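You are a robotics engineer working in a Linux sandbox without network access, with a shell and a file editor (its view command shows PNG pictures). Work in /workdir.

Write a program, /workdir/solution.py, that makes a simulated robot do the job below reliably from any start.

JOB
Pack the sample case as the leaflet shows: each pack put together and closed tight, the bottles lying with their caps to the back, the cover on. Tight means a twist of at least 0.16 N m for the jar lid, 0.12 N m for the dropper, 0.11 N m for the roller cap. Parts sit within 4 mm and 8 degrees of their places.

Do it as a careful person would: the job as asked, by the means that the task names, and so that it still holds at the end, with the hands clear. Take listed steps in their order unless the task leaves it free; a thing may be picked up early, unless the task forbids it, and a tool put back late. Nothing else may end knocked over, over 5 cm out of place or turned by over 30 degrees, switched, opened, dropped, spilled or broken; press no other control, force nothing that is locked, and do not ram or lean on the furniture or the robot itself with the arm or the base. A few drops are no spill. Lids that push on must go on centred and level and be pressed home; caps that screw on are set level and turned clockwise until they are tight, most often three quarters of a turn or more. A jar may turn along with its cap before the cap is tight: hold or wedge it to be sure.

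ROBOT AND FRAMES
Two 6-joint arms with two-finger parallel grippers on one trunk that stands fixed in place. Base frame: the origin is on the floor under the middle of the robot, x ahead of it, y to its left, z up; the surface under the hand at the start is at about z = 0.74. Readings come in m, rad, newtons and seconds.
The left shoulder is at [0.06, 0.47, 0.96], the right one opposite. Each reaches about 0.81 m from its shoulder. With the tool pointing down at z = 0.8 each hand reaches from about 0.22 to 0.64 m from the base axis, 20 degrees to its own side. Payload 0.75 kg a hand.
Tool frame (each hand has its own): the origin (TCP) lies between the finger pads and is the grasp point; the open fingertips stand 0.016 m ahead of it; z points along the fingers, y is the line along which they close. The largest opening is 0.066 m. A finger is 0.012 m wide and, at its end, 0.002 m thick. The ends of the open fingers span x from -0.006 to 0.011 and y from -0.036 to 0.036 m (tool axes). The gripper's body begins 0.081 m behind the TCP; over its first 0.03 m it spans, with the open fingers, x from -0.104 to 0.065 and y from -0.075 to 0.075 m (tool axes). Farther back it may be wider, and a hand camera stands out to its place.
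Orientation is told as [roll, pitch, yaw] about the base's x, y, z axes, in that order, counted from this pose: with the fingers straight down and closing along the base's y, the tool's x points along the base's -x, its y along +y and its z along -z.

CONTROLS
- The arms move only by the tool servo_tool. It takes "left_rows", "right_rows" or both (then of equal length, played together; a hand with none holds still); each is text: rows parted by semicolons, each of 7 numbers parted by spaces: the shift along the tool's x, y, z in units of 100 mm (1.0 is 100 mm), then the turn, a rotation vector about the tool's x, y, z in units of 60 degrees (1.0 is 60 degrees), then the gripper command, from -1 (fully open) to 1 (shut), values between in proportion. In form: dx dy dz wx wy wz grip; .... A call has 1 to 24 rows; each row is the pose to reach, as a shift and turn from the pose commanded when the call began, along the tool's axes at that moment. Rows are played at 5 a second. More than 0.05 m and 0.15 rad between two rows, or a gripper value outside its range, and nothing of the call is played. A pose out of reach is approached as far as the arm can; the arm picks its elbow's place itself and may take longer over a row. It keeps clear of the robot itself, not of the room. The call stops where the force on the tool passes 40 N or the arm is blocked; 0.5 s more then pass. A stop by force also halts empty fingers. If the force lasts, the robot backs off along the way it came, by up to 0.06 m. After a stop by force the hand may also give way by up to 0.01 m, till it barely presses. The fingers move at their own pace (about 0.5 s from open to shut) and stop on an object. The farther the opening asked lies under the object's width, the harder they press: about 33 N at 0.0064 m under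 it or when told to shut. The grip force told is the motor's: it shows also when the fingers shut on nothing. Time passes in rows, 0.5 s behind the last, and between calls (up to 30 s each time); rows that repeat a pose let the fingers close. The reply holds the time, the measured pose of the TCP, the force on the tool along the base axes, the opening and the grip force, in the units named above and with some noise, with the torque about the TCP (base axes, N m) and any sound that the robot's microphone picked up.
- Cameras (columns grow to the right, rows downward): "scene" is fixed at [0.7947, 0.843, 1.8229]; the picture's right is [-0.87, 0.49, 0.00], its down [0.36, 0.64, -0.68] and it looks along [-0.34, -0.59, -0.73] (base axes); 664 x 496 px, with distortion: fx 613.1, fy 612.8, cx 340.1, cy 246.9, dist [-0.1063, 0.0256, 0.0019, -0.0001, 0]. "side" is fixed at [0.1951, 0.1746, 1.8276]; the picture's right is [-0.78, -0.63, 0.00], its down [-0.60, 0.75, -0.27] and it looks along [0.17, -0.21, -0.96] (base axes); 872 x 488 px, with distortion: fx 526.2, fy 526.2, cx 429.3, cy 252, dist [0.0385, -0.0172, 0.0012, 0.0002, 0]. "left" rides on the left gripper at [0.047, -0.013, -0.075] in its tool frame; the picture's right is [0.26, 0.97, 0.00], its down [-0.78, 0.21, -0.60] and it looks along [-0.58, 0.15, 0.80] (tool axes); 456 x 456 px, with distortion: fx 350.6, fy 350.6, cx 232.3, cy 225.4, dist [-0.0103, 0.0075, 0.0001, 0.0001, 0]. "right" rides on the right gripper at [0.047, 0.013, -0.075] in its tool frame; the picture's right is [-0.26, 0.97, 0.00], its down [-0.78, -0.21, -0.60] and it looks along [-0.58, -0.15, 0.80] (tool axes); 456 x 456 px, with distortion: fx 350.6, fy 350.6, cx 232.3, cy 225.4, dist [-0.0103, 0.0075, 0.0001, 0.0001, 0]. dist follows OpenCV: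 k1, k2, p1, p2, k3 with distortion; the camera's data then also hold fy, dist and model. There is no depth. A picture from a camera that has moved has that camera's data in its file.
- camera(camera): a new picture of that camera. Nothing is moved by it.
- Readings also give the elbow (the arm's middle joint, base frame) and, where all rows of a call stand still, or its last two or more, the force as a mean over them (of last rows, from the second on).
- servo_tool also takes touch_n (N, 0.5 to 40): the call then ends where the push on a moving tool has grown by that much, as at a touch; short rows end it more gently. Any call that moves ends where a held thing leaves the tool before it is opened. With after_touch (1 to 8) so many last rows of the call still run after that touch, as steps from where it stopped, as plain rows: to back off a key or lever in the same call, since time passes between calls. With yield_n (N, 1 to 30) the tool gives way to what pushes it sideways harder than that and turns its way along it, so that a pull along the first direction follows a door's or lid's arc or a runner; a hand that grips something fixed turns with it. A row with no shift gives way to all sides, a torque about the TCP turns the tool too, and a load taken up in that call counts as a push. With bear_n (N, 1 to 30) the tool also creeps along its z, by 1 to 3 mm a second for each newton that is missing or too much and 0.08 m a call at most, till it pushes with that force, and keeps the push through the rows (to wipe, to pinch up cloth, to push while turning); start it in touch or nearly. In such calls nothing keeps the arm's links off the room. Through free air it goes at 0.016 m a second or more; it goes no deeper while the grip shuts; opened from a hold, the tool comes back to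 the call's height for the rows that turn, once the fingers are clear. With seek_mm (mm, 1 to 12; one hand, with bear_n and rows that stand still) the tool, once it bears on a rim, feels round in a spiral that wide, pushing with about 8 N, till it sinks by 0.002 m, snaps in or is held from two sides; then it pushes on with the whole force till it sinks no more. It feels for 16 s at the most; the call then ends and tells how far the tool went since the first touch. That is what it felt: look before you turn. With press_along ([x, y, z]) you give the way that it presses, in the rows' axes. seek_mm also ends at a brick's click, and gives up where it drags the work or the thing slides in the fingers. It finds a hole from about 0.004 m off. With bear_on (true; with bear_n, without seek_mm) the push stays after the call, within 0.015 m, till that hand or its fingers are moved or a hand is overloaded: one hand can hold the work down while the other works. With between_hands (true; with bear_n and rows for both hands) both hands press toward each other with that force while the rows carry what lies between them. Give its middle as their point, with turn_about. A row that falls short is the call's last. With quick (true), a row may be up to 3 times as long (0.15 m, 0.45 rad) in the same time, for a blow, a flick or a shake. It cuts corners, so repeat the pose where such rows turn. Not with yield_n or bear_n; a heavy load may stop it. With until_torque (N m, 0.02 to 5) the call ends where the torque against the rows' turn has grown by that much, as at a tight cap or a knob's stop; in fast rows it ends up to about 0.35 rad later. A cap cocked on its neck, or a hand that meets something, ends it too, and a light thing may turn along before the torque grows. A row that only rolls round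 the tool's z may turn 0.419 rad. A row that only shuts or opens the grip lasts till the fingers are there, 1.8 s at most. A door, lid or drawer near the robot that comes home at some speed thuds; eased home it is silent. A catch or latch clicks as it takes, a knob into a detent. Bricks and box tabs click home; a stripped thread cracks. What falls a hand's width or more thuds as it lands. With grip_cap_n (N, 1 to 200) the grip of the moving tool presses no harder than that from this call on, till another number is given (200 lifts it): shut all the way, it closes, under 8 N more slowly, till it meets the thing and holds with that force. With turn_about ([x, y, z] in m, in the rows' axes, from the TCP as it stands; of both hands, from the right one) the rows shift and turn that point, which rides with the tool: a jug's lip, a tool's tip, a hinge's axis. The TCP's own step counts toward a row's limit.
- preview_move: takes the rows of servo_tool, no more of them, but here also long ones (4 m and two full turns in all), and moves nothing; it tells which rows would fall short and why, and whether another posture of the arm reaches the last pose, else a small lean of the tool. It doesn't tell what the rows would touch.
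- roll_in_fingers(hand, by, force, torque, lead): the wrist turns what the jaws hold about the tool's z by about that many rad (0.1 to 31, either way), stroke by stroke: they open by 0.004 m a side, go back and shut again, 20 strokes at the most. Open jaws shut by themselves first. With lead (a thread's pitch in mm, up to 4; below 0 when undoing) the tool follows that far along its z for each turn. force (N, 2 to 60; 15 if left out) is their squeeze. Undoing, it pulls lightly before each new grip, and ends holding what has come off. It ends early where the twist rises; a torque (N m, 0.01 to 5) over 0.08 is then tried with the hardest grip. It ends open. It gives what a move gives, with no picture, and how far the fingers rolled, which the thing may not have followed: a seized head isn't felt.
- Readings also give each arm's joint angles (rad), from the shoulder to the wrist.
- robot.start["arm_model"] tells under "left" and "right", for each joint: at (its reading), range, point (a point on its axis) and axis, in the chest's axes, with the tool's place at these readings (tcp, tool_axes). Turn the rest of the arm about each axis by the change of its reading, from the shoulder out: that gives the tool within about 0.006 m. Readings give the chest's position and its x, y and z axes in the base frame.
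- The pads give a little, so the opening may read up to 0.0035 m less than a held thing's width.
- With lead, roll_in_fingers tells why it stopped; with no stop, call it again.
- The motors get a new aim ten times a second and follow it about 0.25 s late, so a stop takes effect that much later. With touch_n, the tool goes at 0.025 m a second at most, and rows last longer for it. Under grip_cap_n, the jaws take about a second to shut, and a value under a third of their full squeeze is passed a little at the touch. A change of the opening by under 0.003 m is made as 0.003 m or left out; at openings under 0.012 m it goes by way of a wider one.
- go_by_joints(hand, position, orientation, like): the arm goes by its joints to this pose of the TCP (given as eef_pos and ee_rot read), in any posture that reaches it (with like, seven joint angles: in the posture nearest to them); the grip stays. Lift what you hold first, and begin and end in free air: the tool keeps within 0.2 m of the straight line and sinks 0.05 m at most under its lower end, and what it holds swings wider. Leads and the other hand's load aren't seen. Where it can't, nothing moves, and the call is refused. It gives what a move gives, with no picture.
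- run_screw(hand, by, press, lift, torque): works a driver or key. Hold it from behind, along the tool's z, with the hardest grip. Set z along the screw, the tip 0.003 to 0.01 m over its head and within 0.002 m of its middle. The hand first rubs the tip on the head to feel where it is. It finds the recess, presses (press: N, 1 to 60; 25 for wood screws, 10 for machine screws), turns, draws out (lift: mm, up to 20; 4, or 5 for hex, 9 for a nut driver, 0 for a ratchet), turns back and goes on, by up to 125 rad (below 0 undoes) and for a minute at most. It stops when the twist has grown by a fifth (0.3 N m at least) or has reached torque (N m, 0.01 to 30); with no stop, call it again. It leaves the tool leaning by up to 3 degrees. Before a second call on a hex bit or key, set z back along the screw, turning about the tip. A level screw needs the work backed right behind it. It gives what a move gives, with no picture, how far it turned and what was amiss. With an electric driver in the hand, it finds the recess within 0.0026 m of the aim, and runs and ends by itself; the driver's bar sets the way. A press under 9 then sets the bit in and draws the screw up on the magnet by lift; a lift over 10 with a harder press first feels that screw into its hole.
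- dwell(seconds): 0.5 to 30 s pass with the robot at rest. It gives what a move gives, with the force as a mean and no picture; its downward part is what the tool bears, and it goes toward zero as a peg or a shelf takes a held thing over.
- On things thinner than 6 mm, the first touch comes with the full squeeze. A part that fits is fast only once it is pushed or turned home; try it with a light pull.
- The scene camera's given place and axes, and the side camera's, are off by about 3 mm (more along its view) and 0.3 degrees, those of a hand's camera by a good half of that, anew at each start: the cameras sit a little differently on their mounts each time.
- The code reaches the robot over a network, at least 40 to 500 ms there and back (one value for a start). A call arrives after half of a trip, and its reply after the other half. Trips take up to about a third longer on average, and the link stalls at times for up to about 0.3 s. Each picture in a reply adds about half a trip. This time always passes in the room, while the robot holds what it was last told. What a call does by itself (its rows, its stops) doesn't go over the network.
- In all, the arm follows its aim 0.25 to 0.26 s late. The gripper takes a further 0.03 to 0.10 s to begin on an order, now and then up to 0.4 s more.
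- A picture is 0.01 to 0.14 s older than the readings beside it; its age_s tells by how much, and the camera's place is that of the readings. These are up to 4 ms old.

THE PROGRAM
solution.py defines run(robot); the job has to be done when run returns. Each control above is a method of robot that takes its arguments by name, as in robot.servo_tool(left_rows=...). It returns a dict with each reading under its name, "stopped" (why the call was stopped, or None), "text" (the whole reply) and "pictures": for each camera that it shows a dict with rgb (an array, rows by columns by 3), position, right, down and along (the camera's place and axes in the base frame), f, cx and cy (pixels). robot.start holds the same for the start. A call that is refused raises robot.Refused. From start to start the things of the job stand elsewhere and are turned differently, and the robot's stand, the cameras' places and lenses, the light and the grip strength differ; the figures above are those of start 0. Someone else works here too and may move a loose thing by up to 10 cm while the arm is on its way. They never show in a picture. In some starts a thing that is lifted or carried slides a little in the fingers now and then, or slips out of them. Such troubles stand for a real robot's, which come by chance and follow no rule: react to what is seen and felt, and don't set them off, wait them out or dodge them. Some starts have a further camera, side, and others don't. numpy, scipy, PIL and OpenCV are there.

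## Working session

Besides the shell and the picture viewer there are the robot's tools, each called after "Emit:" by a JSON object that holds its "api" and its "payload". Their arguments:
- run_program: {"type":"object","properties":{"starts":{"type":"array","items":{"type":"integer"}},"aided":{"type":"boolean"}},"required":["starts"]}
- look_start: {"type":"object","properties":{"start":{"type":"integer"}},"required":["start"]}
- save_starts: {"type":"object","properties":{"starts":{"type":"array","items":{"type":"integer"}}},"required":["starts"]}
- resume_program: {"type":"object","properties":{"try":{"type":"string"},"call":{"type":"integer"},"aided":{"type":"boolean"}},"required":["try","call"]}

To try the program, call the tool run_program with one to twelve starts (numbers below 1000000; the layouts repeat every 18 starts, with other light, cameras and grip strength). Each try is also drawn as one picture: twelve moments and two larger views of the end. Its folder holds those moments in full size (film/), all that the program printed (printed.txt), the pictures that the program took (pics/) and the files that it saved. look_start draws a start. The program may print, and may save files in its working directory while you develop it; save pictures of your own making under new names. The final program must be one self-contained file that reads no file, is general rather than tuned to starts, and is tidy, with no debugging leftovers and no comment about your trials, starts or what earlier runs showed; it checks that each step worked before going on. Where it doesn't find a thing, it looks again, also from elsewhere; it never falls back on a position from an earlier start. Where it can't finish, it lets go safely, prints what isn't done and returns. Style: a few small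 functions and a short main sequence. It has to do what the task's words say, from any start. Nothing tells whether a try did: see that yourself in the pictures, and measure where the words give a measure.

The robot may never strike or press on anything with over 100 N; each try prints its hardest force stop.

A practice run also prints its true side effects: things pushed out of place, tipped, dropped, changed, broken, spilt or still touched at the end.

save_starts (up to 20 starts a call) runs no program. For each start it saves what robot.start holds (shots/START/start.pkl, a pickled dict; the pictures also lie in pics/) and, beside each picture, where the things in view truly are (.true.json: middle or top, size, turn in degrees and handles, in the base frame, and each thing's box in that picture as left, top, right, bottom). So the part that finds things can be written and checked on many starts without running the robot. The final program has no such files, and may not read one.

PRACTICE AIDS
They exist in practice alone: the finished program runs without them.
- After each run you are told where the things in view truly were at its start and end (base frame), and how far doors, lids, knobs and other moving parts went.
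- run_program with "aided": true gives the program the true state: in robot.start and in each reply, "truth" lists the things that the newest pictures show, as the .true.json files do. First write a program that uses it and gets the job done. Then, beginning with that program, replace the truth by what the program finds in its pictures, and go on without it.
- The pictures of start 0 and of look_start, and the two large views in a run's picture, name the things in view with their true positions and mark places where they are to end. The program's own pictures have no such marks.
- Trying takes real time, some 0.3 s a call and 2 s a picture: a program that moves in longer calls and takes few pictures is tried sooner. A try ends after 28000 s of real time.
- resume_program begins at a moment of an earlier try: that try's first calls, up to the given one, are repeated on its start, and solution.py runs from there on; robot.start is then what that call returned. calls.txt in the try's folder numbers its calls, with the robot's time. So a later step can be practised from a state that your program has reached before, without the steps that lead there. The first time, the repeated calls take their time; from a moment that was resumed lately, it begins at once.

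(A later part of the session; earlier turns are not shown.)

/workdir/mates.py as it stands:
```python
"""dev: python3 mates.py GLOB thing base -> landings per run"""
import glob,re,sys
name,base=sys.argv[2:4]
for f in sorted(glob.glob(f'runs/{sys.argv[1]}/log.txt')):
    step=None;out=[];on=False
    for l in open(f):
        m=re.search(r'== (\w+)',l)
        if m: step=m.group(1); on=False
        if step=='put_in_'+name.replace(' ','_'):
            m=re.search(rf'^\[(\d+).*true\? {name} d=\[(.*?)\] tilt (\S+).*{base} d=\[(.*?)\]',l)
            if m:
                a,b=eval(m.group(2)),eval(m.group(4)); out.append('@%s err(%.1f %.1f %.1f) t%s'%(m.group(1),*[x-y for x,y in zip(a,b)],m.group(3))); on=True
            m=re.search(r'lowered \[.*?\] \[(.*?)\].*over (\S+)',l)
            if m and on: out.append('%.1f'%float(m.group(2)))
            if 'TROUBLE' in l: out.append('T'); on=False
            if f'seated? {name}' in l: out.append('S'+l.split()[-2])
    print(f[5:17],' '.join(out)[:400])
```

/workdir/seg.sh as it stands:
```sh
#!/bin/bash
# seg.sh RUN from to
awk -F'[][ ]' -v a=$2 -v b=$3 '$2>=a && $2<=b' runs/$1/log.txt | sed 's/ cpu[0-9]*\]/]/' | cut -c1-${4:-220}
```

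```bash
cd /workdir; cat src/i_skills.py
```

```text
# ---------------------------------------------------------------- planning grasps

ROUND, SQUARE, FLAT = np.arange(0, 360, 15), np.arange(0, 360, 90), np.array([0, 180])
TOP, SIDE, BOTTOM = (0, 10, 20, 30), (90, 75, 105, 60, 120, 50, 130), (180, 170, 160, 150)
Grip = namedtuple('Grip', 'pose width bonus')
Way = namedtuple('Way', 'score pose start')
Plan = namedtuple('Plan', 'score arm grip way')


def grips(width, station, leans, back, azimuths=ROUND):
    """Tool poses in a thing's frame, the first lean preferred. Lean is 0 from its top, 90 from its side (degrees);
    the fingertips reach `back` past its axis at the height `station` (mm)."""
    depth = shift(np.array([-3, 0, back - 16.4]) * MM)
    return [Grip(frame(Z * station * MM, heading(azimuth) * np.sin(lean * DEG) - Z * np.cos(lean * DEG),
                       heading(azimuth + side * np.pi / 2)) @ depth, width * MM, -0.05 * rank)
            for rank, lean in enumerate(leans) for azimuth in azimuths * DEG for side in ((1, -1) if lean % 180 else (1,))]


def watchful(options):
    """The grips from which the camera sees past the thing to what is under it; best if it looks a little aslant."""
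    slants = [angle(grip.pose[:3, :3] @ (CAMERA[1][:3, 3] * [1, 0, 1] - PADS), Z) / DEG for grip in options]
    return [grip._replace(bonus=grip.bonus - 0.3 * (slant < 15)) for grip, slant in zip(options, slants) if slant < 60]


FITTING = {
    'jar': grips(51.2, 26, TOP, 8),
    'cup': grips(46.8, 27, TOP, 3),
    'liner': grips(46.6, 7, TOP, 2.5),
    'lid': grips(53.4, 12, TOP, 8),
    'dropper': watchful(grips(23, 11, TOP + (45, 60), 6)),
    'insert': watchful(grips(13.8, 13.5, (60, 70, 50), 4) + grips(13.8, 13.5, TOP, 4)),
    'roller cap': watchful(grips(20, 17, (60, 70, 50), 6) + grips(20, 17, TOP, 8)),
    'perfume cap': watchful(grips(22.6, 17, TOP, 8) + grips(22.6, 17, (60, 70, 50), 6)),
    'dropper bottle': grips(32.2, 38, (120, 110, 100, 130), 4),
    'roller bottle': grips(19.8, 38, (120, 110, 100, 130), 4),
    'perfume bottle': grips(39.6, 40, (120, 110, 100, 130), 2, FLAT),
    'compact': grips(45.2, 14, TOP, 3, SQUARE),
    'cover': grips(23, 66, TOP + (40, 50), 7),
}
FOOT = {
    'jar': grips(51.2, 8, [180], 6),
    'cup': grips(40, 8, BOTTOM, 6),
    'liner': grips(33.5, 3, BOTTOM, 2.5),
    'lid': grips(53.4, 4, BOTTOM, 4),
    'dropper': grips(23, 6, SIDE, 6),
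    'insert': grips(10.6, 3, BOTTOM, 3),
    'roller cap': grips(20, 6, BOTTOM, 5),
    'perfume cap': grips(22.6, 6, BOTTOM, 5),
    'dropper bottle': grips(32.2, 8, [180], 6),
    'roller bottle': grips(19.8, 8, [180], 6),
    'perfume bottle': grips(39.6, 8, BOTTOM, 6, FLAT),
    'compact': grips(45.2, 4, BOTTOM, 3, SQUARE),
    'cover': [],
}
CARRYING = {
    **FITTING,
    'jar': FITTING['jar'] + grips(51.2, 13, SIDE, 6),
    'cup': FITTING['cup'] + grips(40.4, 12, SIDE, 6),
    'lid': FITTING['lid'] + grips(53.4, 8.5, SIDE, 6),
    'dropper': FITTING['dropper'] + grips(23, 8.5, SIDE, 6),
    'insert': grips(13.8, 12, SIDE, 4) + grips(13.8, 13, TOP, 4),
    'roller cap': grips(20, 13.5, SIDE, 6) + grips(20, 17, TOP, 8),
    'perfume cap': grips(22.6, 13.5, SIDE, 6) + grips(22.6, 17, TOP, 8),
    'dropper bottle': grips(32.2, 38, SIDE + (140, 40), 6),
    'roller bottle': grips(19.8, 38, SIDE + (140, 40, 30), 6),
    'perfume bottle': (grips(39.6, 42, SIDE + (140, 40), 5, FLAT) + grips(39.6, 54, TOP, 6, FLAT)
                       + grips(39.6, 18, (130, 140, 150), 5, FLAT)),
    'compact': FITTING['compact'] + grips(45.2, 9, SIDE, 0, SQUARE),
}
SQUEEZE = {'cup': 3 * MM, 'liner': 3 * MM}
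LIFTS = {'dropper': 80 * MM, 'cover': 65 * MM}


def grips_on(cell, thing, table):
    """A thing's grips in one of these tables; once the lid is on, the jar is taken by that."""
    lid = cell['lid']
    if lid.parent is thing and table is not FOOT:
        return [grip._replace(pose=lid.local @ grip.pose) for grip in table['lid']]
    return table[thing.name]


def spun(pose, azimuths=ROUND):
    return [pose @ turn(Z * azimuth * DEG) for azimuth in azimuths]


def backed(pose, by=45 * MM):
    return pose @ shift(-Z * by)


def raised(pose, by):
    return shift(Z * by) @ pose


def lift(thing):
    return LIFTS.get(thing.name, 40 * MM)


def wide(grip, spare=16 * MM):
    return min(grip.width + spare, WIDEST)


def ease(q):
    """From 1 for a posture far from all limits down to 0."""
    return min(1, *((q - LOWEST) / 0.4), *((HIGHEST - q) / 0.4)) - 0.05 * abs(q[3])


def best_way(cell, arm, poses, exits, opening, but=(), floor=-np.inf):
    """The best way to one of these tool poses, if any scores above floor; 2 is the most, for an easy posture with
    room round it. A straight move must be free to each of exits(pose), and the way starts at the first of them."""
    found = [(ease(q) - 0.3 * (1 + (pose @ arm.mount)[2, 2]), index, q)
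             for index, pose in enumerate(poses) if (q := arm.posture(pose)) is not None]
    best, other, nothing = None, cell.other(arm), np.zeros((0, 3))
    ignored = [cell['board'], *but] + [other] * (not cell.pack(other))
    for score, index, q in sorted(found, reverse=True):
        if score + 1 <= floor:
            break
        lines = [arm.line(q, steps(poses[index], end)) for end in exits(poses[index])]
        if None in lines:
            continue
        balls = arm.balls(q, opening)
        above, aloft = (cell[name].distance(balls[:, :3]) - balls[:, 3] for name in ('board', 'case'))
        room = min(cell.clearance(arm, [q] + sum(lines, []), opening, nothing, ignored),
                   np.minimum(above, aloft)[balls[:, 3] > 8 * MM].min())
        score = min(score, *(ease(line[-1]) + 0.2 for line in lines)) + min(room / (12 * MM), 1)
        if room > 1.5 * MM and score > floor and above.min() > 0.3 * MM:
            floor, best = score, Way(score, poses[index], lines[0][-1])
    return best


def way_down(cell, arm, thing, grip, goals, but=(), floor=-np.inf):
    """The best way to set a thing, held by this grip, at one of the goals; `but` are the things that it goes into."""
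    def exits(at):
        return [raised(at, lift(thing)), backed(at, 30 * MM)] + [raised(step @ at, 12 * MM) for step in lead]

    case = cell['case']
    lead = [case.pose @ step @ inv(case.pose) for step in SEATS[thing.name].lead if case in but]
    return best_way(cell, arm, [goal @ grip.pose for goal in goals], exits, wide(grip, 8 * MM), [*cell.on(thing), *but], floor)


def holds(cell, arms, thing, options, pose):
    """The plans to take a thing that rests at pose, the best first."""
    def exits(at):
        return [backed(at), raised(at, lift(thing))]

    slant = 0.2 if thing.shape.round else 0.4
    upright = [grip for grip in options if abs(pose[2, :3] @ grip.pose[:3, 1]) < slant and pose[2, :3] @ grip.pose[:3, 2] < -0.3]
    but = cell.on(thing.base) + [cell['case']] * bool(cell['case'].distance(carry(pose, thing.shape.middle) - Z * 15 * MM) < 0)
    found = [(arm, grip, best_way(cell, arm, [pose @ grip.pose], exits, wide(grip), but)) for arm in arms for grip in upright]
    return sorted((Plan(way.score + grip.bonus, arm, grip, way) for arm, grip, way in found if way), key=lambda plan: -plan.score)


def plan_move(cell, thing, plans, goals, but=(), floor=0.0):
    """The best of these holds for setting the thing at one of the goals, if it scores above floor."""
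    best = None
    for plan in plans:
        down = plan.score > floor and way_down(cell, plan.arm, thing, plan.grip, goals, but, floor - plan.grip.bonus)
        if down:
            floor = min(plan.score, down.score + plan.grip.bonus)
            best = plan._replace(score=floor)
    return best


def stance(shape, tipped):
    """The pose of a shape that rests at the origin, tipped by 0 (standing), 90 (lying) or other degrees."""
    corners = carry(turn(Y * tipped * DEG), shape.corners)
    return shift(-(corners.min(0) + corners.max(0) * [1, 1, 0]) / [2, 2, 1]) @ turn(Y * tipped * DEG)


def rests(thing):
    """How far a thing may be tipped (degrees) when it is set down, the nearest to its present stance first."""
    width, _, height = np.ptp(thing.shape.corners, axis=0)
    options = [90] if thing.name in ('dropper', 'insert') else [0, 180] if width > height else [0, 90]
    return sorted(options, key=lambda tipped: abs(tipped * DEG - angle(thing.pose[:3, 2], Z)))


def alike(thing, pose):
    """The poses in which a thing fills the same room."""
    return spun(pose, ROUND if thing.shape.round and abs(pose[2, 2]) < 0.5 else FLAT)


def free_places(cell, thing, tipped, count=400):
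    """Random poses on the board that leave room round the thing."""
    others = [row for row in cell.obstacles(None, [cell['board'], *cell.on(thing)]) if row[0] is not TABLE]
    skin = np.vstack([carry(inv(thing.pose) @ part.pose, part.shape.skin) for part in cell.on(thing)])
    for _ in range(count):
        x, y, yaw = cell.random.uniform(-1, 1, 3) * [0.14, 0.42, np.pi]
        place = screw([x, y, 0, 0, 0, yaw]) @ stance(thing.shape, tipped)
        points = carry(cell['board'].pose @ place, skin)
        if ((abs(carry(place, skin)[:, :2]) < [0.148, 0.42]).all()
                and all(shape.distance(carry(back, points)).min() > 18 * MM for shape, _, back in others)):
            yield cell['board'].pose @ place


# ---------------------------------------------------------------- taking and setting down

def creep_to(arm, pose, along):
    """Goes the last stretch to pose, making up the lag on the way."""
    arm.move(shift(-along * 8 * MM) @ pose)
    arm.correct()
    arm.move(shift(-along * 3 * MM) @ pose, 0.03)
    arm.correct()
    arm.move(pose, 0.03)


def close_on(arm, thing, grip):
    """Goes in from the side of the grip, shuts the fingers and tells if the thing is between them."""
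    creep_to(arm, thing.pose @ grip.pose, arm.aim[:3, 2])
    arm.grip = grip.width - SQUEEZE.get(thing.name, grip.width)
    arm.play([arm.goal] * 5)
    note('  closed on', thing.name, arm.opening * 1000, arm.lag * 1000)
    return arm.holding and -2.6 * MM < arm.opening - grip.width < 1.1 * MM


def centred(arm, thing):
    """The pose in the hand of a thing that the fingers have drawn to the middle between them."""
    local = inv(arm.pose) @ thing.pose
    return shift(-Y * carry(local, Z * np.clip((PADS - local[:3, 3]) @ local[:3, 2], 0, 0.08))[1]) @ local


def approach(cell, arm, way, opening):
    """Goes to the start of a way and takes a picture from there."""
    cell.park(cell.other(arm))
    arm.grip = opening
    cell.travel(arm, way.start)
    return cell.look(arm)


def grasp(cell, thing, plan):
    note('grasp', thing.name, plan.arm.name, plan.score, plan.way.start)
    base, view = thing.base, approach(cell, plan.arm, plan.way, wide(plan.grip))
    confirm(base, *adjust(cell, [view], resting(cell, base)))
    H.check(cell, base)
    if not close_on(plan.arm, thing, plan.grip):
        base.lose()
        raise Trouble(f'missed the {thing.name}')


def lift_off(cell, arm, thing):
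    thing.parent, thing.local = arm, centred(arm, thing)
    arm.move(raised(arm.aim, lift(thing)))
    measure_held(cell, cell.look(arm), thing)


def lower(arm, pose):
    """Goes down to pose in short steps, or till something holds the hand up; gives how far above pose it is."""
    lags = []  # dev
    for step in steps(arm.aim, pose, 4 * MM):
        lags.append(arm.lag[2] * 1000)  # dev
        if arm.lag[2] < -4.5 * MM:
            break
        arm.move(step, 0.011)
    note('    lowered', np.array(lags).round(1), arm.lag * 1000, 'tips', ((arm.balls(arm.q) @ [0, 0, 1, -1]).min() - BOARD_TOP) * 1000, 'over', (arm.pose[2, 3] - pose[2, 3]) * 1000)
    return arm.pose[2, 3] - pose[2, 3]


def present_grip(thing):
    return Grip(inv(thing.local), thing.root.opening, 0)


def carry_over(cell, thing, goals, but=()):
    """Brings a held thing above the goal that suits the arm best; gives that goal and a picture from there."""
    arm = thing.root
    way = way_down(cell, arm, thing, present_grip(thing), goals, but)
    if not way:
        raise Trouble(f'found no way to set the {thing.name} down')
    cell.travel(arm, way.start)
    goal, view = way.pose @ thing.local, cell.look(arm)
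    measure_held(cell, view, thing)
    return goal, view


def set_down(cell, thing, goals):
    arm, (goal, _) = thing.root, carry_over(cell, thing, goals)
    arm.move(raised(goal @ inv(thing.local), 6 * MM))
    arm.settle()
    lower(arm, raised(goal @ inv(thing.local), -1.5 * MM))
    let_go(arm, thing, goal)


def let_go(arm, thing, pose, parent=None, rise=0.0):
    arm.move(raised(arm.aim, rise - arm.lag[2]))
    thing.put(pose, parent)
    release(arm, 30 * MM)


def release(arm, back=45 * MM):
    arm.set_grip(arm.opening + 8 * MM)
    arm.move(backed(arm.aim, back))


def put_aside(cell, thing):
    """Sets a held thing down at a free place, if need be from a little above it; tells if there was a way."""
    for drop, tipped in itertools.product((0, 3 * MM, 6 * MM), rests(thing)):
        goals = [raised(goal, drop) for pose in free_places(cell, thing, tipped, 150) for goal in alike(thing, pose)]
        if way_down(cell, thing.root, thing, present_grip(thing), goals):
            set_down(cell, thing, goals)
            thing.put(raised(thing.pose, -drop))
            return True
    return False


def put_ready(cell, thing, rate):
    """Sets a held thing down at a free place that rates well; tells if there was one."""
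    for pose in (pose for tipped in rests(thing) if tipped < 180 for pose in free_places(cell, thing, tipped)):
        if way_down(cell, thing.root, thing, present_grip(thing), alike(thing, pose), floor=0.5) and rate(pose) > 0.9:
            set_down(cell, thing, alike(thing, pose))
            return True
    return False


def relocate(cell, thing, tipped, rate, floor):
    """Sets a thing down at a free place, if one rates above floor and an arm can take it there; with a low floor, by any grip."""
    empty_hands(cell)
    plans, best = holds(cell, cell.arms, thing, grips_on(cell, thing, CARRYING), thing.pose), None
    if floor <= 0.3:
        plans = [plan._replace(score=plan.score + max(0, 1.2 - plans[0].score)) for plan in plans]
    for pose in free_places(cell, thing, tipped):
        if floor > min(1.6, plans[0].score - 0.1 if plans else 0):
            break
        plan = plan_move(cell, thing, plans, alike(thing, pose), floor=floor)
        score = plan and min(plan.score, rate(pose))
        if plan and score > floor:
            best, floor = (plan, pose), score + 0.05
    note('relocate', thing.name, floor, best and best[1][:3, 3])
    if best:
        grasp(cell, thing, best[0])
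        lift_off(cell, best[0].arm, thing)
        set_down(cell, thing, alike(thing, best[1]))
    return bool(best)


def make_room(cell, thing):
    """Moves the nearest loose part away from a thing that is hemmed in."""
    parts = [part for part in cell.loose() if part is not thing and part.name in CARRYING and part.distance(thing.middle) < 0.08]
    return any(relocate(cell, part, rests(part)[0], lambda pose: 1.7 * (norm(pose[:3, 3] - thing.middle) > 0.14), 0.3)
               for part in sorted(parts, key=lambda part: part.distance(thing.middle)))
```

```bash
cd /workdir; grep -l "head pan" runs/*/log.txt | tr '\n' ' '; sed -i 's/^awk\(.*\) | sed/awk\1 | grep -v "head pan[^,]*, tilt: \\[[-0-9., ]*\\].\\] $" | sed/' seg.sh; cat seg.sh; ./seg.sh 059_start225 530 860 170 | grep -v "  adjust" | head -70
```

```text
runs/059_start225/log.txt #!/bin/bash
# seg.sh RUN from to
awk -F'[][ ]' -v a=$2 -v b=$3 '$2>=a && $2<=b' runs/$1/log.txt | grep -v "head pan[^,]*, tilt: \[[-0-9., ]*\].\] $" | sed 's/ cpu[0-9]*\]/]/' | cut -c1-${4:-220}
[531 1037s]   held dropper [5.67, 5.68, 5.41] 0.582 [0.2, 0.6, -1.8, 0.1, -0.1, 0.2]
[534 1040s]   held dropper [5.38, 5.34, 4.99] 0.546 [0.2, 0.3, -0.6, 0.1, -0.5, 0.1]
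[540 1045s]   held dropper [5.05, 5.08, 4.86] 0.538 [0.1, -0.2, -0.5, 0.0, -0.1, -0.1]
[540 1045s]     true? dropper d=[2.0, 2.1, 3.7] tilt 3/3 dropper bottle d=[3.4, 5.3, 0.1] tilt 0/5
[546 1051s]     lowered [-1.7, -1.2, -1.4, -1.1, -1.9, -5.0] [-3.27, -2.89, -5.02] tips 116.436 over 52.31
[547 1055s]     lowered [-4.7] [-3.74, -2.29, -4.68] tips 116.098 over 51.97
[554 1061s]     lowered [-2.9, -2.1, -5.2] [-1.18, -1.49, -5.19] tips 116.532 over 52.303
[555 1064s]     lowered [-4.6] [-2.04, -1.82, -4.6] tips 115.894 over 51.717
[561 1070s]     lowered [-1.0, -2.4, -5.5] [-2.25, -1.6, -5.48] tips 116.535 over 52.381
[563 1074s]     lowered [-4.2, -7.0] [-5.71, -2.53, -7.02] tips 114.016 over 50.011
[582 1092s]     lowered [-2.6, -1.7, -1.0, -0.9, -1.6, -1.1, -1.5, -0.3, -1.5, -2.2, -1.1, -0.6, 0.8, -0.1] [-2.3, -3.27, -1.26] tips 65.605 over 1.261
[593 1104s] TROUBLE the dropper bottle is not where it was
[627 1154s] found dropper bottle [10.88, 10.46, 4.28] 12.217
[627 1154s]     true? dropper bottle d=[3.2, 1.9, 0.2] tilt 90/90 yaw -142/-123
[634 1166s] seated? dropper -0.48 -0.48 True
[640 1178s] seated? dropper -0.383 -0.383 True
[674 1242s] found dropper [0.88, 1.21, 2.19, 1.69] 0.612
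[740 1357s] found dropper [0.55, 0.37, 0.16, 1.05] 9.167
[740 1357s]     true? dropper d=[3.3, 2.6, -0.4] tilt 90/90 yaw 170/80
[740 1357s] == put_in_dropper
[746 1369s] stand_ready dropper bottle 0
[746 1369s] relocate dropper bottle 0.3 None
[746 1369s] relocate dropper bottle 1.488 [0.38, -0.21, 0.77]
[746 1369s] grasp dropper bottle right 1.94 [0.8, 0.41, 0.28, -0.02, 0.86, 0.12]
[750 1378s]     true? dropper bottle d=[2.3, 1.5, 0.2] tilt 90/90 yaw -141/-123
[754 1383s]   closed on dropper bottle 30.9 [1.47, 0.29, 0.83]
[757 1385s]   held dropper bottle [4.84, 4.74, 2.72] 0.355 [-0.7, 0.4, 1.0, 0.0, -1.2, 0.3]
[760 1390s]   held dropper bottle [3.8, 4.05, 3.81] 0.441 [1.1, -0.0, -1.2, -0.0, 1.7, -0.2]
[763 1394s]     lowered [0.5, 0.8] [0.25, -0.3, -1.54] tips 9.051 over 1.54
[766 1396s] stand_ready dropper bottle 0
[766 1396s] relocate dropper bottle 0.3 None
[766 1396s] relocate dropper bottle 1.469 [0.36, -0.25, 0.77]
[766 1396s] grasp dropper bottle right 1.94 [0.77, 0.41, 0.27, -0.02, 0.87, 1.62]
[769 1401s]     true? dropper bottle d=[2.6, 2.2, 0.2] tilt 90/90 yaw 130/146
[773 1406s]   closed on dropper bottle 30.9 [0.6, -1.02, 0.12]
[776 1408s]   held dropper bottle [4.76, 4.26, 3.98] 0.455 [-0.2, -0.6, -0.2, -0.0, 0.7, -0.1]
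[779 1411s]   held dropper bottle [4.25, 4.13, 3.84] 0.442 [-0.4, 0.6, 0.5, 0.0, -0.3, 0.0]
[783 1416s]     lowered [0.5, -0.5] [1.57, 0.53, -1.14] tips 9.892 over 1.142
[786 1419s] stand_ready dropper bottle 0
[786 1419s] relocate dropper bottle 0.3 None
[786 1419s] relocate dropper bottle 1.651 [0.4, -0.26, 0.77]
[786 1419s] grasp dropper bottle right 1.94 [0.72, 0.27, 0.52, -0.02, 0.76, 1.0]
[789 1423s]     true? dropper bottle d=[6.3, -2.4, -0.8] tilt 90/90 yaw 160/75
[793 1427s]   closed on dropper bottle 31.3 [0.34, 1.29, 1.34]
[796 1430s]   held dropper bottle [0.25, 3.54, 3.25] 0.434 [4.1, -0.1, 0.2, -0.0, -0.5, -0.8]
[799 1434s]   held dropper bottle [3.49, 3.44, 3.06] 0.415 [-0.2, -0.4, -1.0, -0.1, 1.4, -0.5]
[802 1438s]     lowered [-0.7, 0.6] [-2.45, -2.26, -2.12] tips 8.483 over 2.116
[805 1440s] TROUBLE found no place to stand the dropper bottle
[809 1444s] == put_in_dropper
[813 1450s] TROUBLE the dropper bottle is not where it was
[836 1478s] found dropper bottle [11.84, 3.56] 13.067
[836 1478s]     true? dropper bottle d=[2.7, 1.9, -0.7] tilt 90/90 yaw 94/-175
[836 1478s] == put_in_dropper
[846 1493s] stand_ready dropper bottle 0
[846 1493s] relocate dropper bottle 1.55 [0.29, -0.13, 0.75]
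[846 1493s] grasp dropper bottle right 1.5 [0.97, 0.77, -0.17, -0.43, 1.53, 2.58]
[850 1503s]     true? dropper bottle d=[2.5, 1.0, -0.7] tilt 90/90 yaw 94/-175
[854 1508s]   closed on dropper bottle 31.1 [-0.17, 1.68, 1.53]
[857 1510s]   held dropper bottle [6.36, 6.3, 6.02] 0.621 [0.4, -0.1, -2.2, 0.0, 0.4, 0.1]
```

```bash
cd /workdir; ./seg.sh 059_start225 505 545 190; cat src/j_joints.py
```

```text
[505 990s]   adjust ('case', [0.1, -0.3, 0.0, -0.0, -0.0, -0.2], 0.67) [422, 263]
[505 990s]   adjust ('case', [0.0, -0.0, 0.1, 0.0, -0.0, 0.0], 0.73) [424]
[505 990s]   adjust ('case', [-0.2, -0.0, -0.0, -0.0, -0.0, -0.1], 0.55) [262]
[505 990s]   adjust ('jar', [0.9, -0.6, 0.0, 0.1, -0.0, 0.0], 0.72) [4, 0, 0, 121, 13, 0, 0, 131]
[505 990s]   adjust ('jar', [3.4, -3.4, -0.1, 0.8, -0.0, 1.0], 0.17) [59, 26, 22, 131, 89, 35, 25, 133]
[505 990s]   adjust ('jar', [4.8, -1.3, -0.1, 1.1, 0.5, 2.9], 0.08) [92, 36, 32, 134, 82, 31, 23, 121]
[505 990s]   adjust ('jar', [-1.6, 0.8, -0.2, -0.1, 1.3, 0.2], 0.25) [17, 0, 0, 120, 38, 11, 0, 127]
[505 990s]   adjust ('jar', [-4.8, -0.3, 0.1, 0.3, -0.6, -0.8], 0.07) [78, 32, 25, 129, 96, 39, 34, 130]
[505 990s]   adjust ('jar', [0.7, 2.1, -0.1, -0.2, -0.5, -0.8], 0.32) [46, 10, 0, 133, 0, 0, 0, 127]
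[505 990s]   adjust ('jar', [-0.2, 4.3, -0.1, -1.1, -0.6, -1.6], 0.25) [93, 29, 25, 133, 9, 0, 0, 101]
[505 990s]   adjust ('jar', [1.9, -2.0, -0.1, -1.6, 0.4, -0.1], 0.27) [20, 0, 0, 100, 64, 20, 0, 125]
[505 990s]   adjust ('jar', [1.1, -2.3, 0.1, -1.4, 0.6, -1.6], 0.11) [38, 0, 0, 126, 48, 12, 0, 119]
[505 990s] seated? jar 10.182 3.361
[505 990s]     true? jar d=[1.1, 2.7, 0.0] tilt 0/0
[505 990s] == put_in_dropper
[510 1004s]   adjust ('insert', [0.9, -0.4, 0.0, 0.0, -0.0, 0.5], 0.51) [37]
[510 1004s]   adjust ('perfume cap', [-0.3, 0.0, 0.0, -0.0, 0.0, 0.0], 0.52) [58]
[513 1008s]   adjust ('dropper bottle', [0.9, -0.4, -0.0, 0.0, -0.0, -0.1], 0.56) [103]
[513 1008s]   adjust ('roller bottle', [0.2, -0.6, 0.0, 0.0, -0.0, -0.0], 0.49) [71]
[513 1008s]   adjust ('perfume bottle', [0.7, 0.2, -0.0, 0.0, 0.0, 0.1], 0.5) [176]
[516 1012s]   adjust ('hanger', [0.3, 0.3, 0.0, -0.0, 0.0, 0.1], 0.62) [192, 68]
[520 1020s]   adjust ('case', [0.3, -0.0, 0.0, 0.0, -0.0, -0.2], 0.82) [422, 0, 0, 0, 113]
[520 1020s] stand_ready dropper bottle 1.89
[520 1020s] grasp dropper right 1.344 [0.61, 0.64, -0.36, -0.02, 1.27, -0.45]
[524 1030s]   adjust ('dropper', [0.1, 0.1, 0.0, -0.0, 0.0, 0.0], 0.6) [101]
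[524 1030s]     true? dropper d=[2.8, 2.2, 0.7] tilt 0/0
[528 1034s]   closed on dropper 21.5 [-1.41, -0.68, 1.93]
[531 1037s]   held dropper [5.67, 5.68, 5.41] 0.582 [0.2, 0.6, -1.8, 0.1, -0.1, 0.2]
[534 1040s]   held dropper [5.38, 5.34, 4.99] 0.546 [0.2, 0.3, -0.6, 0.1, -0.5, 0.1]
[534 1040s]   adjust ('dropper bottle', [0.3, 0.4, 0.0, 0.0, 0.0, 0.1], 0.55) [111]
[540 1045s]   held dropper [5.05, 5.08, 4.86] 0.538 [0.1, -0.2, -0.5, 0.0, -0.1, -0.1]
[540 1045s]   adjust ('dropper', [-0.0, 0.1, 0.1, -0.0, -0.0, 0.0], 0.5) ('dropper bottle', [-0.2, -0.2, 0.8, -0.0, 0.0, 0.0], 0.34) [147, 147, 110, 112]
[540 1045s]     true? dropper d=[2.0, 2.1, 3.7] tilt 3/3 dropper bottle d=[3.4, 5.3, 0.1] tilt 0/5


# ---------------------------------------------------------------- putting things together

Seat = namedtuple('Seat', 'base poses entry play lead doubt rub', defaults=[(), 0, 0])


def on_axis(base, foot, entry, play):
    """A round seat: the height of the thing's foot in it, how much higher the thing is clear of it,
    and under what height it counts as being in (mm)."""
    return Seat(base, spun(shift(Z * foot * MM)), entry * MM, play * MM, rub=2.5 * MM if base == 'jar' else 1.8 * MM)


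def laid(y, foot, axis, turns, entry, play, dip):
    """The pocket of a pack. With a dip (degrees), the cap goes in first and is slid up to the pocket's end."""
    middle = np.array([0, y, axis]) * MM
    lead = [shift(middle + np.array([x, 0, 8.5]) * MM) @ turn(Y * dip * DEG) @ shift(-middle) for x in (-3.5, 3) if dip]
    return Seat('case', spun(shift(middle + X * foot * MM) @ turn(Y * np.pi / 2), turns), entry * MM, play * MM, lead)


SEATS = {
    'jar': Seat('case', spun(shift(np.array([34, 84, 12]) * MM)), 14 * MM, 7 * MM),
    'cup': on_axis('jar', 5, 27, 15),
    'liner': on_axis('jar', 27, 6, 10),
    'lid': on_axis('jar', 27.5, 8, 4.5),
    'dropper': on_axis('dropper bottle', 65, 63, 9),
    'insert': on_axis('roller bottle', 56, 7, 8)._replace(doubt=3.5 * MM),
    'roller cap': on_axis('roller bottle', 56.5, 19, 6.5),
    'perfume cap': on_axis('perfume bottle', 62, 20, 6),
    'dropper bottle': laid(18, -51, 29, ROUND, 14, 11.5, 0),
    'roller bottle': laid(-29, -37.7, 27, ROUND, 10, 8.5, 9),
    'perfume bottle': laid(-83, -43, 26, FLAT, 13, 8.5, 9),
    'compact': Seat('case', spun(shift(np.array([-38, 84, 17]) * MM), SQUARE), 9 * MM, 5.5 * MM),
    'cover': Seat('case', spun(shift(Z * 6 * MM) @ turn(Z * np.pi / 2), FLAT), 48 * MM, 10 * MM),
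}
HANGER = on_axis('hanger', 64.5, 52, 9)
END_FOR_END = shift(Z * 27 * MM) @ turn(X * np.pi)
SIDESTEPS = (0, 0), (1, 0), (-1, 0), (0, 1), (0, -1), (2, 0), (-2, 0), (1, 1), (-1, -1), (1, -1), (-1, 1)


def seats(cell, seat):
    return [cell[seat.base].pose @ pose for pose in seat.poses]


def measure_cover(cell, views, cover, case):
    """Measures the held cover against the case; it may have turned round its knob as well as tipped."""
    confirm(case, *adjust(cell, views, resting(cell, case, 2, 1), wobble=1))
    for view in views:
        align(cell, view, case)
    for turns in ([0.5, 0.5, 4], [0.5, 3, 0.5], [0.5, 0.5, 2]):
        axes = frame(carry(cover.root.pose, PADS), cover.pose[:3, 2], cover.root.pose[:3, 1])
        adjust(cell, views, Freedom(cell, cover, [1.5] * 3, turns, axes))


def watch(cell, view, thing, case):
    """Measures a held thing and the case under it, from two sides, with the other hand's camera."""
    other = cell.other(thing.root)
    views = look_twice(cell, thing.middle - Z * 30 * MM, (0.25, 0.3) + thing.shape.radius * np.array([0.55, 0.7]),
                       lambda towards_eye: -towards_eye[2], [other])
    cell.park(other)
    if thing.name == 'cover' and views:
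        measure_cover(cell, views, thing, case)
    else:
        for search in (True, False) if views else ():
            freedom = Freedom(cell, thing, [1.5] * 3, [0.55, 3, 0.55], thing.root.pose @ shift(PADS))
            confirm(case, adjust(cell, views, freedom, resting(cell, case, 2, 1), wobble=1, search=search)[1])
        for search in (not views, False):
            adjust(cell, [view] + views, in_hand(cell, thing), resting(cell, case, 2, 1), wobble=2, search=search)
    [H.show(cell, view, cell.on(thing) + [case], f'mate_{thing.name}{k}', 1, 228) for k, view in enumerate([view] + views)]


def peer(cell, view, thing, base, close):
    """Measures a held thing and what stands under it, from where the hand is and again from the pose `close` on the base."""
    arm = thing.root
    confirm(base.root, *adjust(cell, [view], resting(cell, base.root)))
    arm.move(base.pose @ close @ inv(thing.local))
    arm.settle()
    views, held = [view, cell.look(arm)], thing.local
    measure_held(cell, views[1], thing)
    if norm(small_step(held, thing.local) / np.repeat([1.5 * MM, 3 * DEG], 3)) > 1:
        del views[0]
    adjust(cell, views, in_hand(cell, thing, 0.7), resting(cell, base.root, 1, 1.2 if len(views) > 1 else 0.1))
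    H.show(cell, views[-1], [thing, base], 'mate_' + thing.name, 1, 228)


def line_up(cell, thing, seat):
    """Brings a held thing over its seat and measures both; gives the pose that it is to have in the seat's base."""
    base = cell[seat.base]
    goal, view = carry_over(cell, thing, seats(cell, seat), cell.on(base.root))
    local = inv(base.pose) @ goal
    if base.name == 'case':
        watch(cell, view, thing, base)
    else:
        peer(cell, view, thing, base, raised(local, seat.entry + 5 * MM))
    H.check(cell, thing, base)
    return local


def mate(cell, thing, seat):
    """Lowers a held thing into a seat and lets go. Where it lands on the rim, it rubs round or tries a little to the side;
    where its height leaves doubt, it feels for the rim to compare. A cap that goes on nowhere at all is upside down."""
    def feel(along, across, rub=seat.rub):
        aside = [shift((along * ahead + across * np.cross(Z, ahead)) * 1.5 * MM) @ pose for pose in path]
        clear = min(seat.entry + MM, arm.pose[2, 3] - path[-1][2, 3]) + 3 * MM + 1.5 * seat.doubt
        if gaps:
            arm.move(raised(arm.aim, path[-1][2, 3] + clear - arm.aim[2, 3]), 0.04)
        arm.move(raised(aside[0], clear), 0.03)
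        arm.settle(free=Z)
        gaps.append([lower(arm, pose) for pose in aside][-1])
        if rub and gaps[-1] > seat.play - seat.doubt:
            arm.follow([shift(step) @ arm.aim for step in ring(rub, 0, count=12)] + [arm.aim])
            gaps[-1] = lower(arm, aside[-1])
        return gaps[-1]

    arm, base, gaps = thing.root, cell[seat.base], []
    height, cell.heard = base.root.pose[2, 3], ''
    local = line_up(cell, thing, seat)
    path = [base.pose @ step @ local @ inv(thing.local) for step in (*seat.lead, shift(-Z * MM))]
    base.root.local[2, 3] = height
    ahead = unit((path[-1] @ arm.mount)[:3, 2] * [1, 1, 0])
    for count, (along, across) in enumerate(SIDESTEPS):
        gap = feel(along, across) - 0.15 * MM * count
        if gap < seat.play - seat.doubt or gap < seat.play and feel(along, across + 2.7, 0) - feel(along, across) > 3.5 * MM:
            let_go(arm, thing, base.pose @ local, base, 1.5 * MM * ('bottle' in thing.name) - 2 * MM * ('bottle' in base.name))
            return check_seat(cell, arm, thing, seat)
    if thing.name.endswith(' cap') and min(gaps) > seat.entry - MM:
        thing.local = thing.local @ END_FOR_END
    raise Trouble(f'the {thing.name} did not go into its seat')


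def shows_seated(cell, view, thing):
    if thing.root.name != 'case':
        adjust(cell, [view], resting(cell, thing.root, 4))
    local, middle = thing.local, thing.middle
    match, = adjust(cell, [view], Freedom(cell, thing, [1.5] * 3, [0.3] * 3, shift(middle)))
    off, thing.local = norm(thing.middle - middle), local
    H.show(cell, view, [thing], 'seated_' + thing.name, 1, 228)
    return match.share > 0.25 and off < 4.5 * MM and own_colour(cell, [view], thing, thing.parent) > 0.4


def check_seat(cell, arm, thing, seat):
    """Makes sure that a thing sits in its seat: from two sides if that is in the case or if there is doubt."""
    if seat.base == 'case' or not shows_seated(cell, cell.look(arm), thing):
        thing.lose()
        guess = guess_seated(cell, thing, seat)
        if guess.evidence > CERTAIN:
            thing.put(guess.pose, guess.parent)
    H.check(cell, thing)
    if thing.parent is not cell[seat.base]:
        raise Trouble(f'the {thing.name} does not seem to be in its seat')


def empty_hands(cell, but=None):
    """Sets down whatever the hands hold."""
    for arm in cell.arms:
        if (thing := cell.held(arm)) in (None, but) or put_aside(cell, thing):
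            continue
        if thing.name == 'dropper' and cell['hanger'].known:
            mate(cell, thing, HANGER)
        elif not (hand_over(cell, thing, grips_on(cell, thing, CARRYING)) and put_aside(cell, thing)):
            raise Trouble(f'found no place for the {thing.name}')


def way_on_top(cell, arm, thing, pose, height, opening):
    """The best way to bring the fingertips, straight down, to this height (mm) over a thing standing at pose."""
    return best_way(cell, arm, [pose @ grip.pose for grip in grips(0, height, [0], 0)], lambda at: [backed(at)], opening,
                    cell.on(thing.base))


def press_in(cell, arm, thing, height, opening):
    """Presses a push fit with the fingertips, harder and harder till it snaps in."""
    base = thing.parent
    way = way_on_top(cell, arm, thing, thing.pose, height, opening)
    if not way:
        raise Trouble(f'found no way to press on the {thing.name}')
    local = inv(thing.pose) @ way.pose
    view = approach(cell, arm, way, 30 * MM)
    confirm(base, *adjust(cell, [view], resting(cell, base)))
    arm.set_grip(opening)
    creep_to(arm, raised(thing.pose @ local, 3 * MM), -Z)
    lower(arm, raised(thing.pose @ local, -4 * MM))
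    for force in range(4, 44, 3):
        if 'snap' in cell.heard or arm.force[2] > 33 or arm.pose[2, 3] < (thing.pose @ local)[2, 3] - 6 * MM:
            break
        arm.press(-Z * force)
        note('    press', force, arm.force, (inv(base.pose) @ arm.pose)[:3, 3] * 1000, cell.heard)
    arm.press(np.zeros(3))
    arm.move(backed(arm.aim))
    if 'snap' not in cell.heard:
        thing.lose()
        raise Trouble(f'the {thing.name} did not snap in')


def turned_about(axis, by, tool):
    """The tool's pose after a turn, clockwise as the tool sees it, about the z of the pose `axis`."""
    return axis @ turn(Z * np.sign(tool[:3, 2] @ axis[:3, 2]) * by) @ inv(axis) @ tool


def turning(tool, axis, by):
    return [turned_about(axis, share, tool) for share in np.arange(0.14, by, 0.14)]


def stroke(cell, arm, pose, cap):
    """As much of a turn of the cap as the arm can make from this pose and still lift the pack afterwards."""
    poses, q, most = turning(pose, cap.pose, 5.8), arm.posture(pose), 0
    for count, step in enumerate(poses):
        path = arm.line(q, [step])
        if not path or ease(path[0]) < 0.1 or count % 3 == 0 and cell.clearance(arm, path, but=cell.on(cap.root)) < 5 * MM:
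            break
        q = path[0]
        if arm.line(q, steps(step, raised(step, lift(cap.parent) + 5 * MM))):
            most = count + 1
    return poses[:most]


def run_down(cell, arm, cap):
    """Starts a cap on its thread, as far as one stroke goes, and lifts the pack by it."""
    plans = holds(cell, [arm], cap, [grip for grip in FITTING[cap.name] if grip.pose[2, 2] < -0.8], cap.pose)
    if not plans:
        raise Trouble(f'found no way to turn the {cap.name}')
    plan = max(plans, key=lambda plan: len(stroke(cell, arm, plan.way.pose, cap)) / 10 + plan.score)
    grasp(cell, cap, plan)
    poses = stroke(cell, arm, arm.aim, cap)
    arm.press(-Z * 7)
    z0 = arm.pose[2, 3]  # dev
    arm.follow(poses)
    note('  stroke', len(poses) * 8, (arm.pose[2, 3] - z0) * 1000, arm.torque[2])
    arm.press(np.zeros(3))
    lift_off(cell, arm, cap.parent)


# ---------------------------------------------------------------- work with both hands

@contextmanager
def imagined(arm, q):
    real, arm.q = arm.q, q
    try:
        yield
    finally:
        arm.q = real


def meeting(cell, thing, options, rolling):
    """A posture for the hand that carries a thing, and a plan for the other hand to take hold of it in the air."""
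    giver, best, floor = thing.root, None, 0.0
    for count in range(8000):
        middle = cell['board'].pose[:3, 3] + cell.random.uniform([-0.13, -0.1, 0.14], [0, 0.1, 0.3])
        pose = shift(middle) @ turn(Rotation.random(rng=cell.random).as_rotvec()) @ shift(-thing.shape.middle)
        q = giver.posture(pose @ inv(thing.local), 0.3)
        if floor > 1.7 - count / 5000:
            break
        if q is None or pose[2, 2] < 0.1 or giver.line(q, steps(giver.tool(q), backed(giver.tool(q)))) is None:
            continue
        with imagined(giver, q):
            for grip in options:
                if plan := plan_hold(cell, thing, grip, rolling, floor):
                    best, floor = (q, plan), plan.score
    note('meeting', count, floor, best and best[0], best and best[1].way.start)
    return best


def plan_hold(cell, thing, grip, rolling, floor):
    """A plan for the free hand to take this grip on a carried thing, with room for a whole stroke if it is to roll."""
    giver, pose, nothing = thing.root, thing.pose @ grip.pose, np.zeros((0, 3))
    taker = cell.other(giver)
    q = taker.posture(pose)
    if q is None or rolling and not -2.9 < q[5] < -2.6:
        return None
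    way = best_way(cell, taker, [pose], lambda at: [backed(at)], wide(grip), cell.on(thing), floor - grip.bonus - 0.5 * rolling)
    sweep = way and taker.line(q, turning(pose, thing.pose, 5.6) if rolling else [pose])
    if not sweep or cell.clearance(taker, sweep[::3], wide(grip), nothing, cell.on(thing)) < 4 * MM:
        return None
    with imagined(taker, q):
        leaving = giver.line(giver.q, steps(giver.pose, backed(giver.pose)))
        if cell.clearance(giver, [giver.q] + leaving, giver.opening + 8 * MM, nothing) > 2 * MM:
            return Plan(way.score + grip.bonus + 0.5 * rolling, taker, grip, way)


def hold_too(cell, thing, plan):
    """The free hand takes hold of what the other one carries; gives the thing's pose in that hand, or None if it misses."""
    view, local, seen = approach(cell, plan.arm, plan.way, wide(plan.grip)), thing.local, Thing(thing.name, thing.shape)
    adjust(cell, [view], in_other_hand(cell, thing))
    H.show(cell, view, cell.on(thing), 'hold_' + thing.name, 1, 228)
    seen.local, thing.local = thing.pose, local
    return centred(plan.arm, seen) if close_on(plan.arm, seen, plan.grip) else None


def hand_over(cell, thing, options):
    """Passes a thing to the other hand, if that can take one of these grips."""
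    options = [grip for grip in options if angle(grip.pose[:3, 2], thing.local[2, :3]) > 65 * DEG]
    giver, (q, plan) = thing.root, options and meeting(cell, thing, options, False) or (None, None)
    if plan:
        cell.travel(giver, q)
        measure_held(cell, cell.look(giver), thing)
        if (local := hold_too(cell, thing, plan)) is None:
            raise Trouble(f'missed the {thing.name} in the other hand')
        thing.parent, thing.local = plan.arm, local
        release(giver)
        measure_held(cell, cell.look(plan.arm), thing)
    return bool(plan)


def regrip(cell, thing, goals, but, rate):
    """Brings a badly held thing a step nearer to the goals: into the other hand, or down at a place that rates well."""
    taker = cell.other(thing.root)
    fitting = [grip for grip in grips_on(cell, thing, FITTING)
               if way_down(cell, taker, thing, grip, goals, [*but, thing.root], 0.7)]
    return (hand_over(cell, thing, fitting) or put_ready(cell, thing, rate)
            or hand_over(cell, thing, FOOT[thing.name]) or hand_over(cell, thing, grips_on(cell, thing, CARRYING)))


def twist_tight(arm, giver, axis, twist):
    """Turns in short steps till the two wrists feel clearly more than this twist, or slip at a little more."""
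    felt, turned, start, tight = [0.0] * 6, 0.0, arm.aim, False
    while not tight and turned < 5.6:
        turned += 0.06 if felt[-1] > twist + 0.03 else 0.14
        path = arm.line(arm.goal, [turned_about(axis, turned, start)])
        if not path or path[0][5] > 2.8:
            break
        arm.play(path)
        felt.append((giver.torque - arm.torque) @ arm.pose[:3, 2] / 2)
        tight = np.mean(felt[-2:]) > twist + 0.12 or np.mean(felt[-6:]) > twist + 0.02 and min(felt[-6:]) > 0.7 * twist
    note('  felt', np.array(felt[6:]), giver.opening * 1000, arm.opening * 1000)
    return tight


def tighten(cell, cap, twist):
    """One hand holds the cap while the other turns the foot of the pack; gives the pack's pose in that one."""
    pack, giver = cap.parent, cap.root
    q, plan = meeting(cell, pack, FOOT[pack.name], True) or (None, None)
    if not plan:
        raise Trouble(f'found no way to hold the {pack.name} in both hands')
    cell.travel(giver, q)
    measure_held(cell, cell.look(giver), pack)
    for _ in range(4):
        if (local := hold_too(cell, pack, plan)) is None:
            if not plan.arm.holding:
                cap.put(cap.pose, giver)
                pack.lose()
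            raise Trouble(f'missed the {pack.name} under its cap')
        if twist_tight(plan.arm, giver, plan.arm.aim @ local, twist):
            return local
        release(plan.arm)
    raise Trouble(f'the {cap.name} did not get tight')
```

```bash
cd /workdir; python3 lv.py 059_start225 "dropper,dropper bottle" 120 2.5 2 534 540; python3 mates.py '05[4-9]*' dropper "dropper bottle" | cut -c1-130
```

```text
055_start127 @590 err(0.2 0.4 1.5) t1/1 4.5
055_start129 @645 err(-0.7 -0.5 1.9) t0/1 5.1
055_start131 @609 err(0.3 0.1 2.5) t0/0 5.1
055_start132 @629 err(-0.4 -0.4 3.2) t0/0 14.2 14.3 5.6
055_start133 T @702 err(-0.7 1.4 2.3) t0/1 14.3 14.3 6.0
055_start135 @544 err(0.0 0.1 1.9) t1/1 7.3
055_start136 T T @754 err(-0.1 0.0 2.3) t1/1 5.4
055_start137 @564 err(-0.3 0.6 2.9) t0/0 5.2
055_start138 @703 err(-1.4 -1.4 2.8) t1/0 14.5 23.7 14.6 13.3 14.4 22.5 5.8
055_start139 @621 err(-0.4 0.1 2.6) t0/1 5.5
055_start141 @1132 err(-0.1 -1.0 3.4) t0/1 5.9
056_start200 
056_start201 @582 err(0.0 -0.3 1.8) t0/0 4.8
056_start202 @579 err(-0.9 -0.8 1.6) t0/1 5.0
056_start203 @588 err(-1.1 0.7 2.9) t1/1 5.2
056_start204 @602 err(-0.5 0.4 2.4) t0/0 5.2
056_start205 @662 err(-0.3 0.2 2.7) t0/1 5.2
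056_start206 @644 err(0.4 -0.5 1.8) t1/1 5.3
056_start207 @548 err(0.1 0.6 2.6) t0/1 14.5 14.1 14.6 14.1 14.1 14.1 5.6
056_start208 @629 err(-0.2 -0.2 2.6) t0/0 5.7
056_start209 @538 err(-0.1 0.5 2.7) t0/0 12.5 13.3 4.9
056_start210 @656 err(-0.9 -1.5 2.4) t0/1 14.2 14.0 13.6 14.1 13.2 14.1 5.5
057_start206 
058_start211 @605 err(-0.4 0.4 2.9) t0/1 5.1
058_start212 T @653 err(0.1 0.2 2.5) t0/1 5.3
058_start213 @575 err(0.4 -0.4 2.6) t1/1 14.1 13.9 14.1 14.0 22.8 14.5 14.1 14.0 22.0 14.2 13.9 T @655 err(0.1 -0.3 2.6) t1/1 5.7
058_start214 @573 err(0.0 0.5 3.4) t0/1 6.5
058_start215 @644 err(-0.5 -0.7 2.2) t0/0 14.3 13.8 5.3
058_start216 @598 err(-0.7 0.4 2.8) t1/1 5.0
058_start217 @579 err(0.9 0.2 1.9) t0/0 4.4
058_start218 @576 err(1.4 -0.1 -5.0) t0/1 6.3
058_start219 @571 err(-0.4 -0.4 2.4) t3/3 6.0
058_start220 @593 err(-0.3 -0.3 1.6) t0/0 13.8 14.2 14.3 5.6
058_start221 @605 err(0.0 -0.5 1.9) t0/1 13.1 4.0
059_start222 
059_start223 @643 err(-0.4 0.6 2.0) t0/1 5.1
059_start224 @579 err(-0.3 -1.0 2.5) t0/1 12.8 6.1
059_start225 @540 err(-1.4 -3.2 3.6) t3/3 52.3 52.0 52.3 51.7 52.4 50.0 1.3 T S-0.48 S-0.383 T T @894 err(1.7 0.0 1.8) t1/1 4.7
059_start226 @620 err(-0.4 0.4 3.0) t0/0 13.2 5.6
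059_start230 @595 err(0.5 0.0 1.8) t0/1 5.0
059_start231 @586 err(0.6 -0.4 2.0) t0/1 14.0 5.0
059_start233 @619 err(0.3 -1.5 1.8) t1/1 13.8 13.5 12.7 4.4
059_start236 @617 err(-1.4 -0.3 3.2) t0/1 6.4
059_start237 @574 err(-0.3 0.4 2.4) t1/1 14.2 14.2 13.5 13.2 6.0
059_start238 
```

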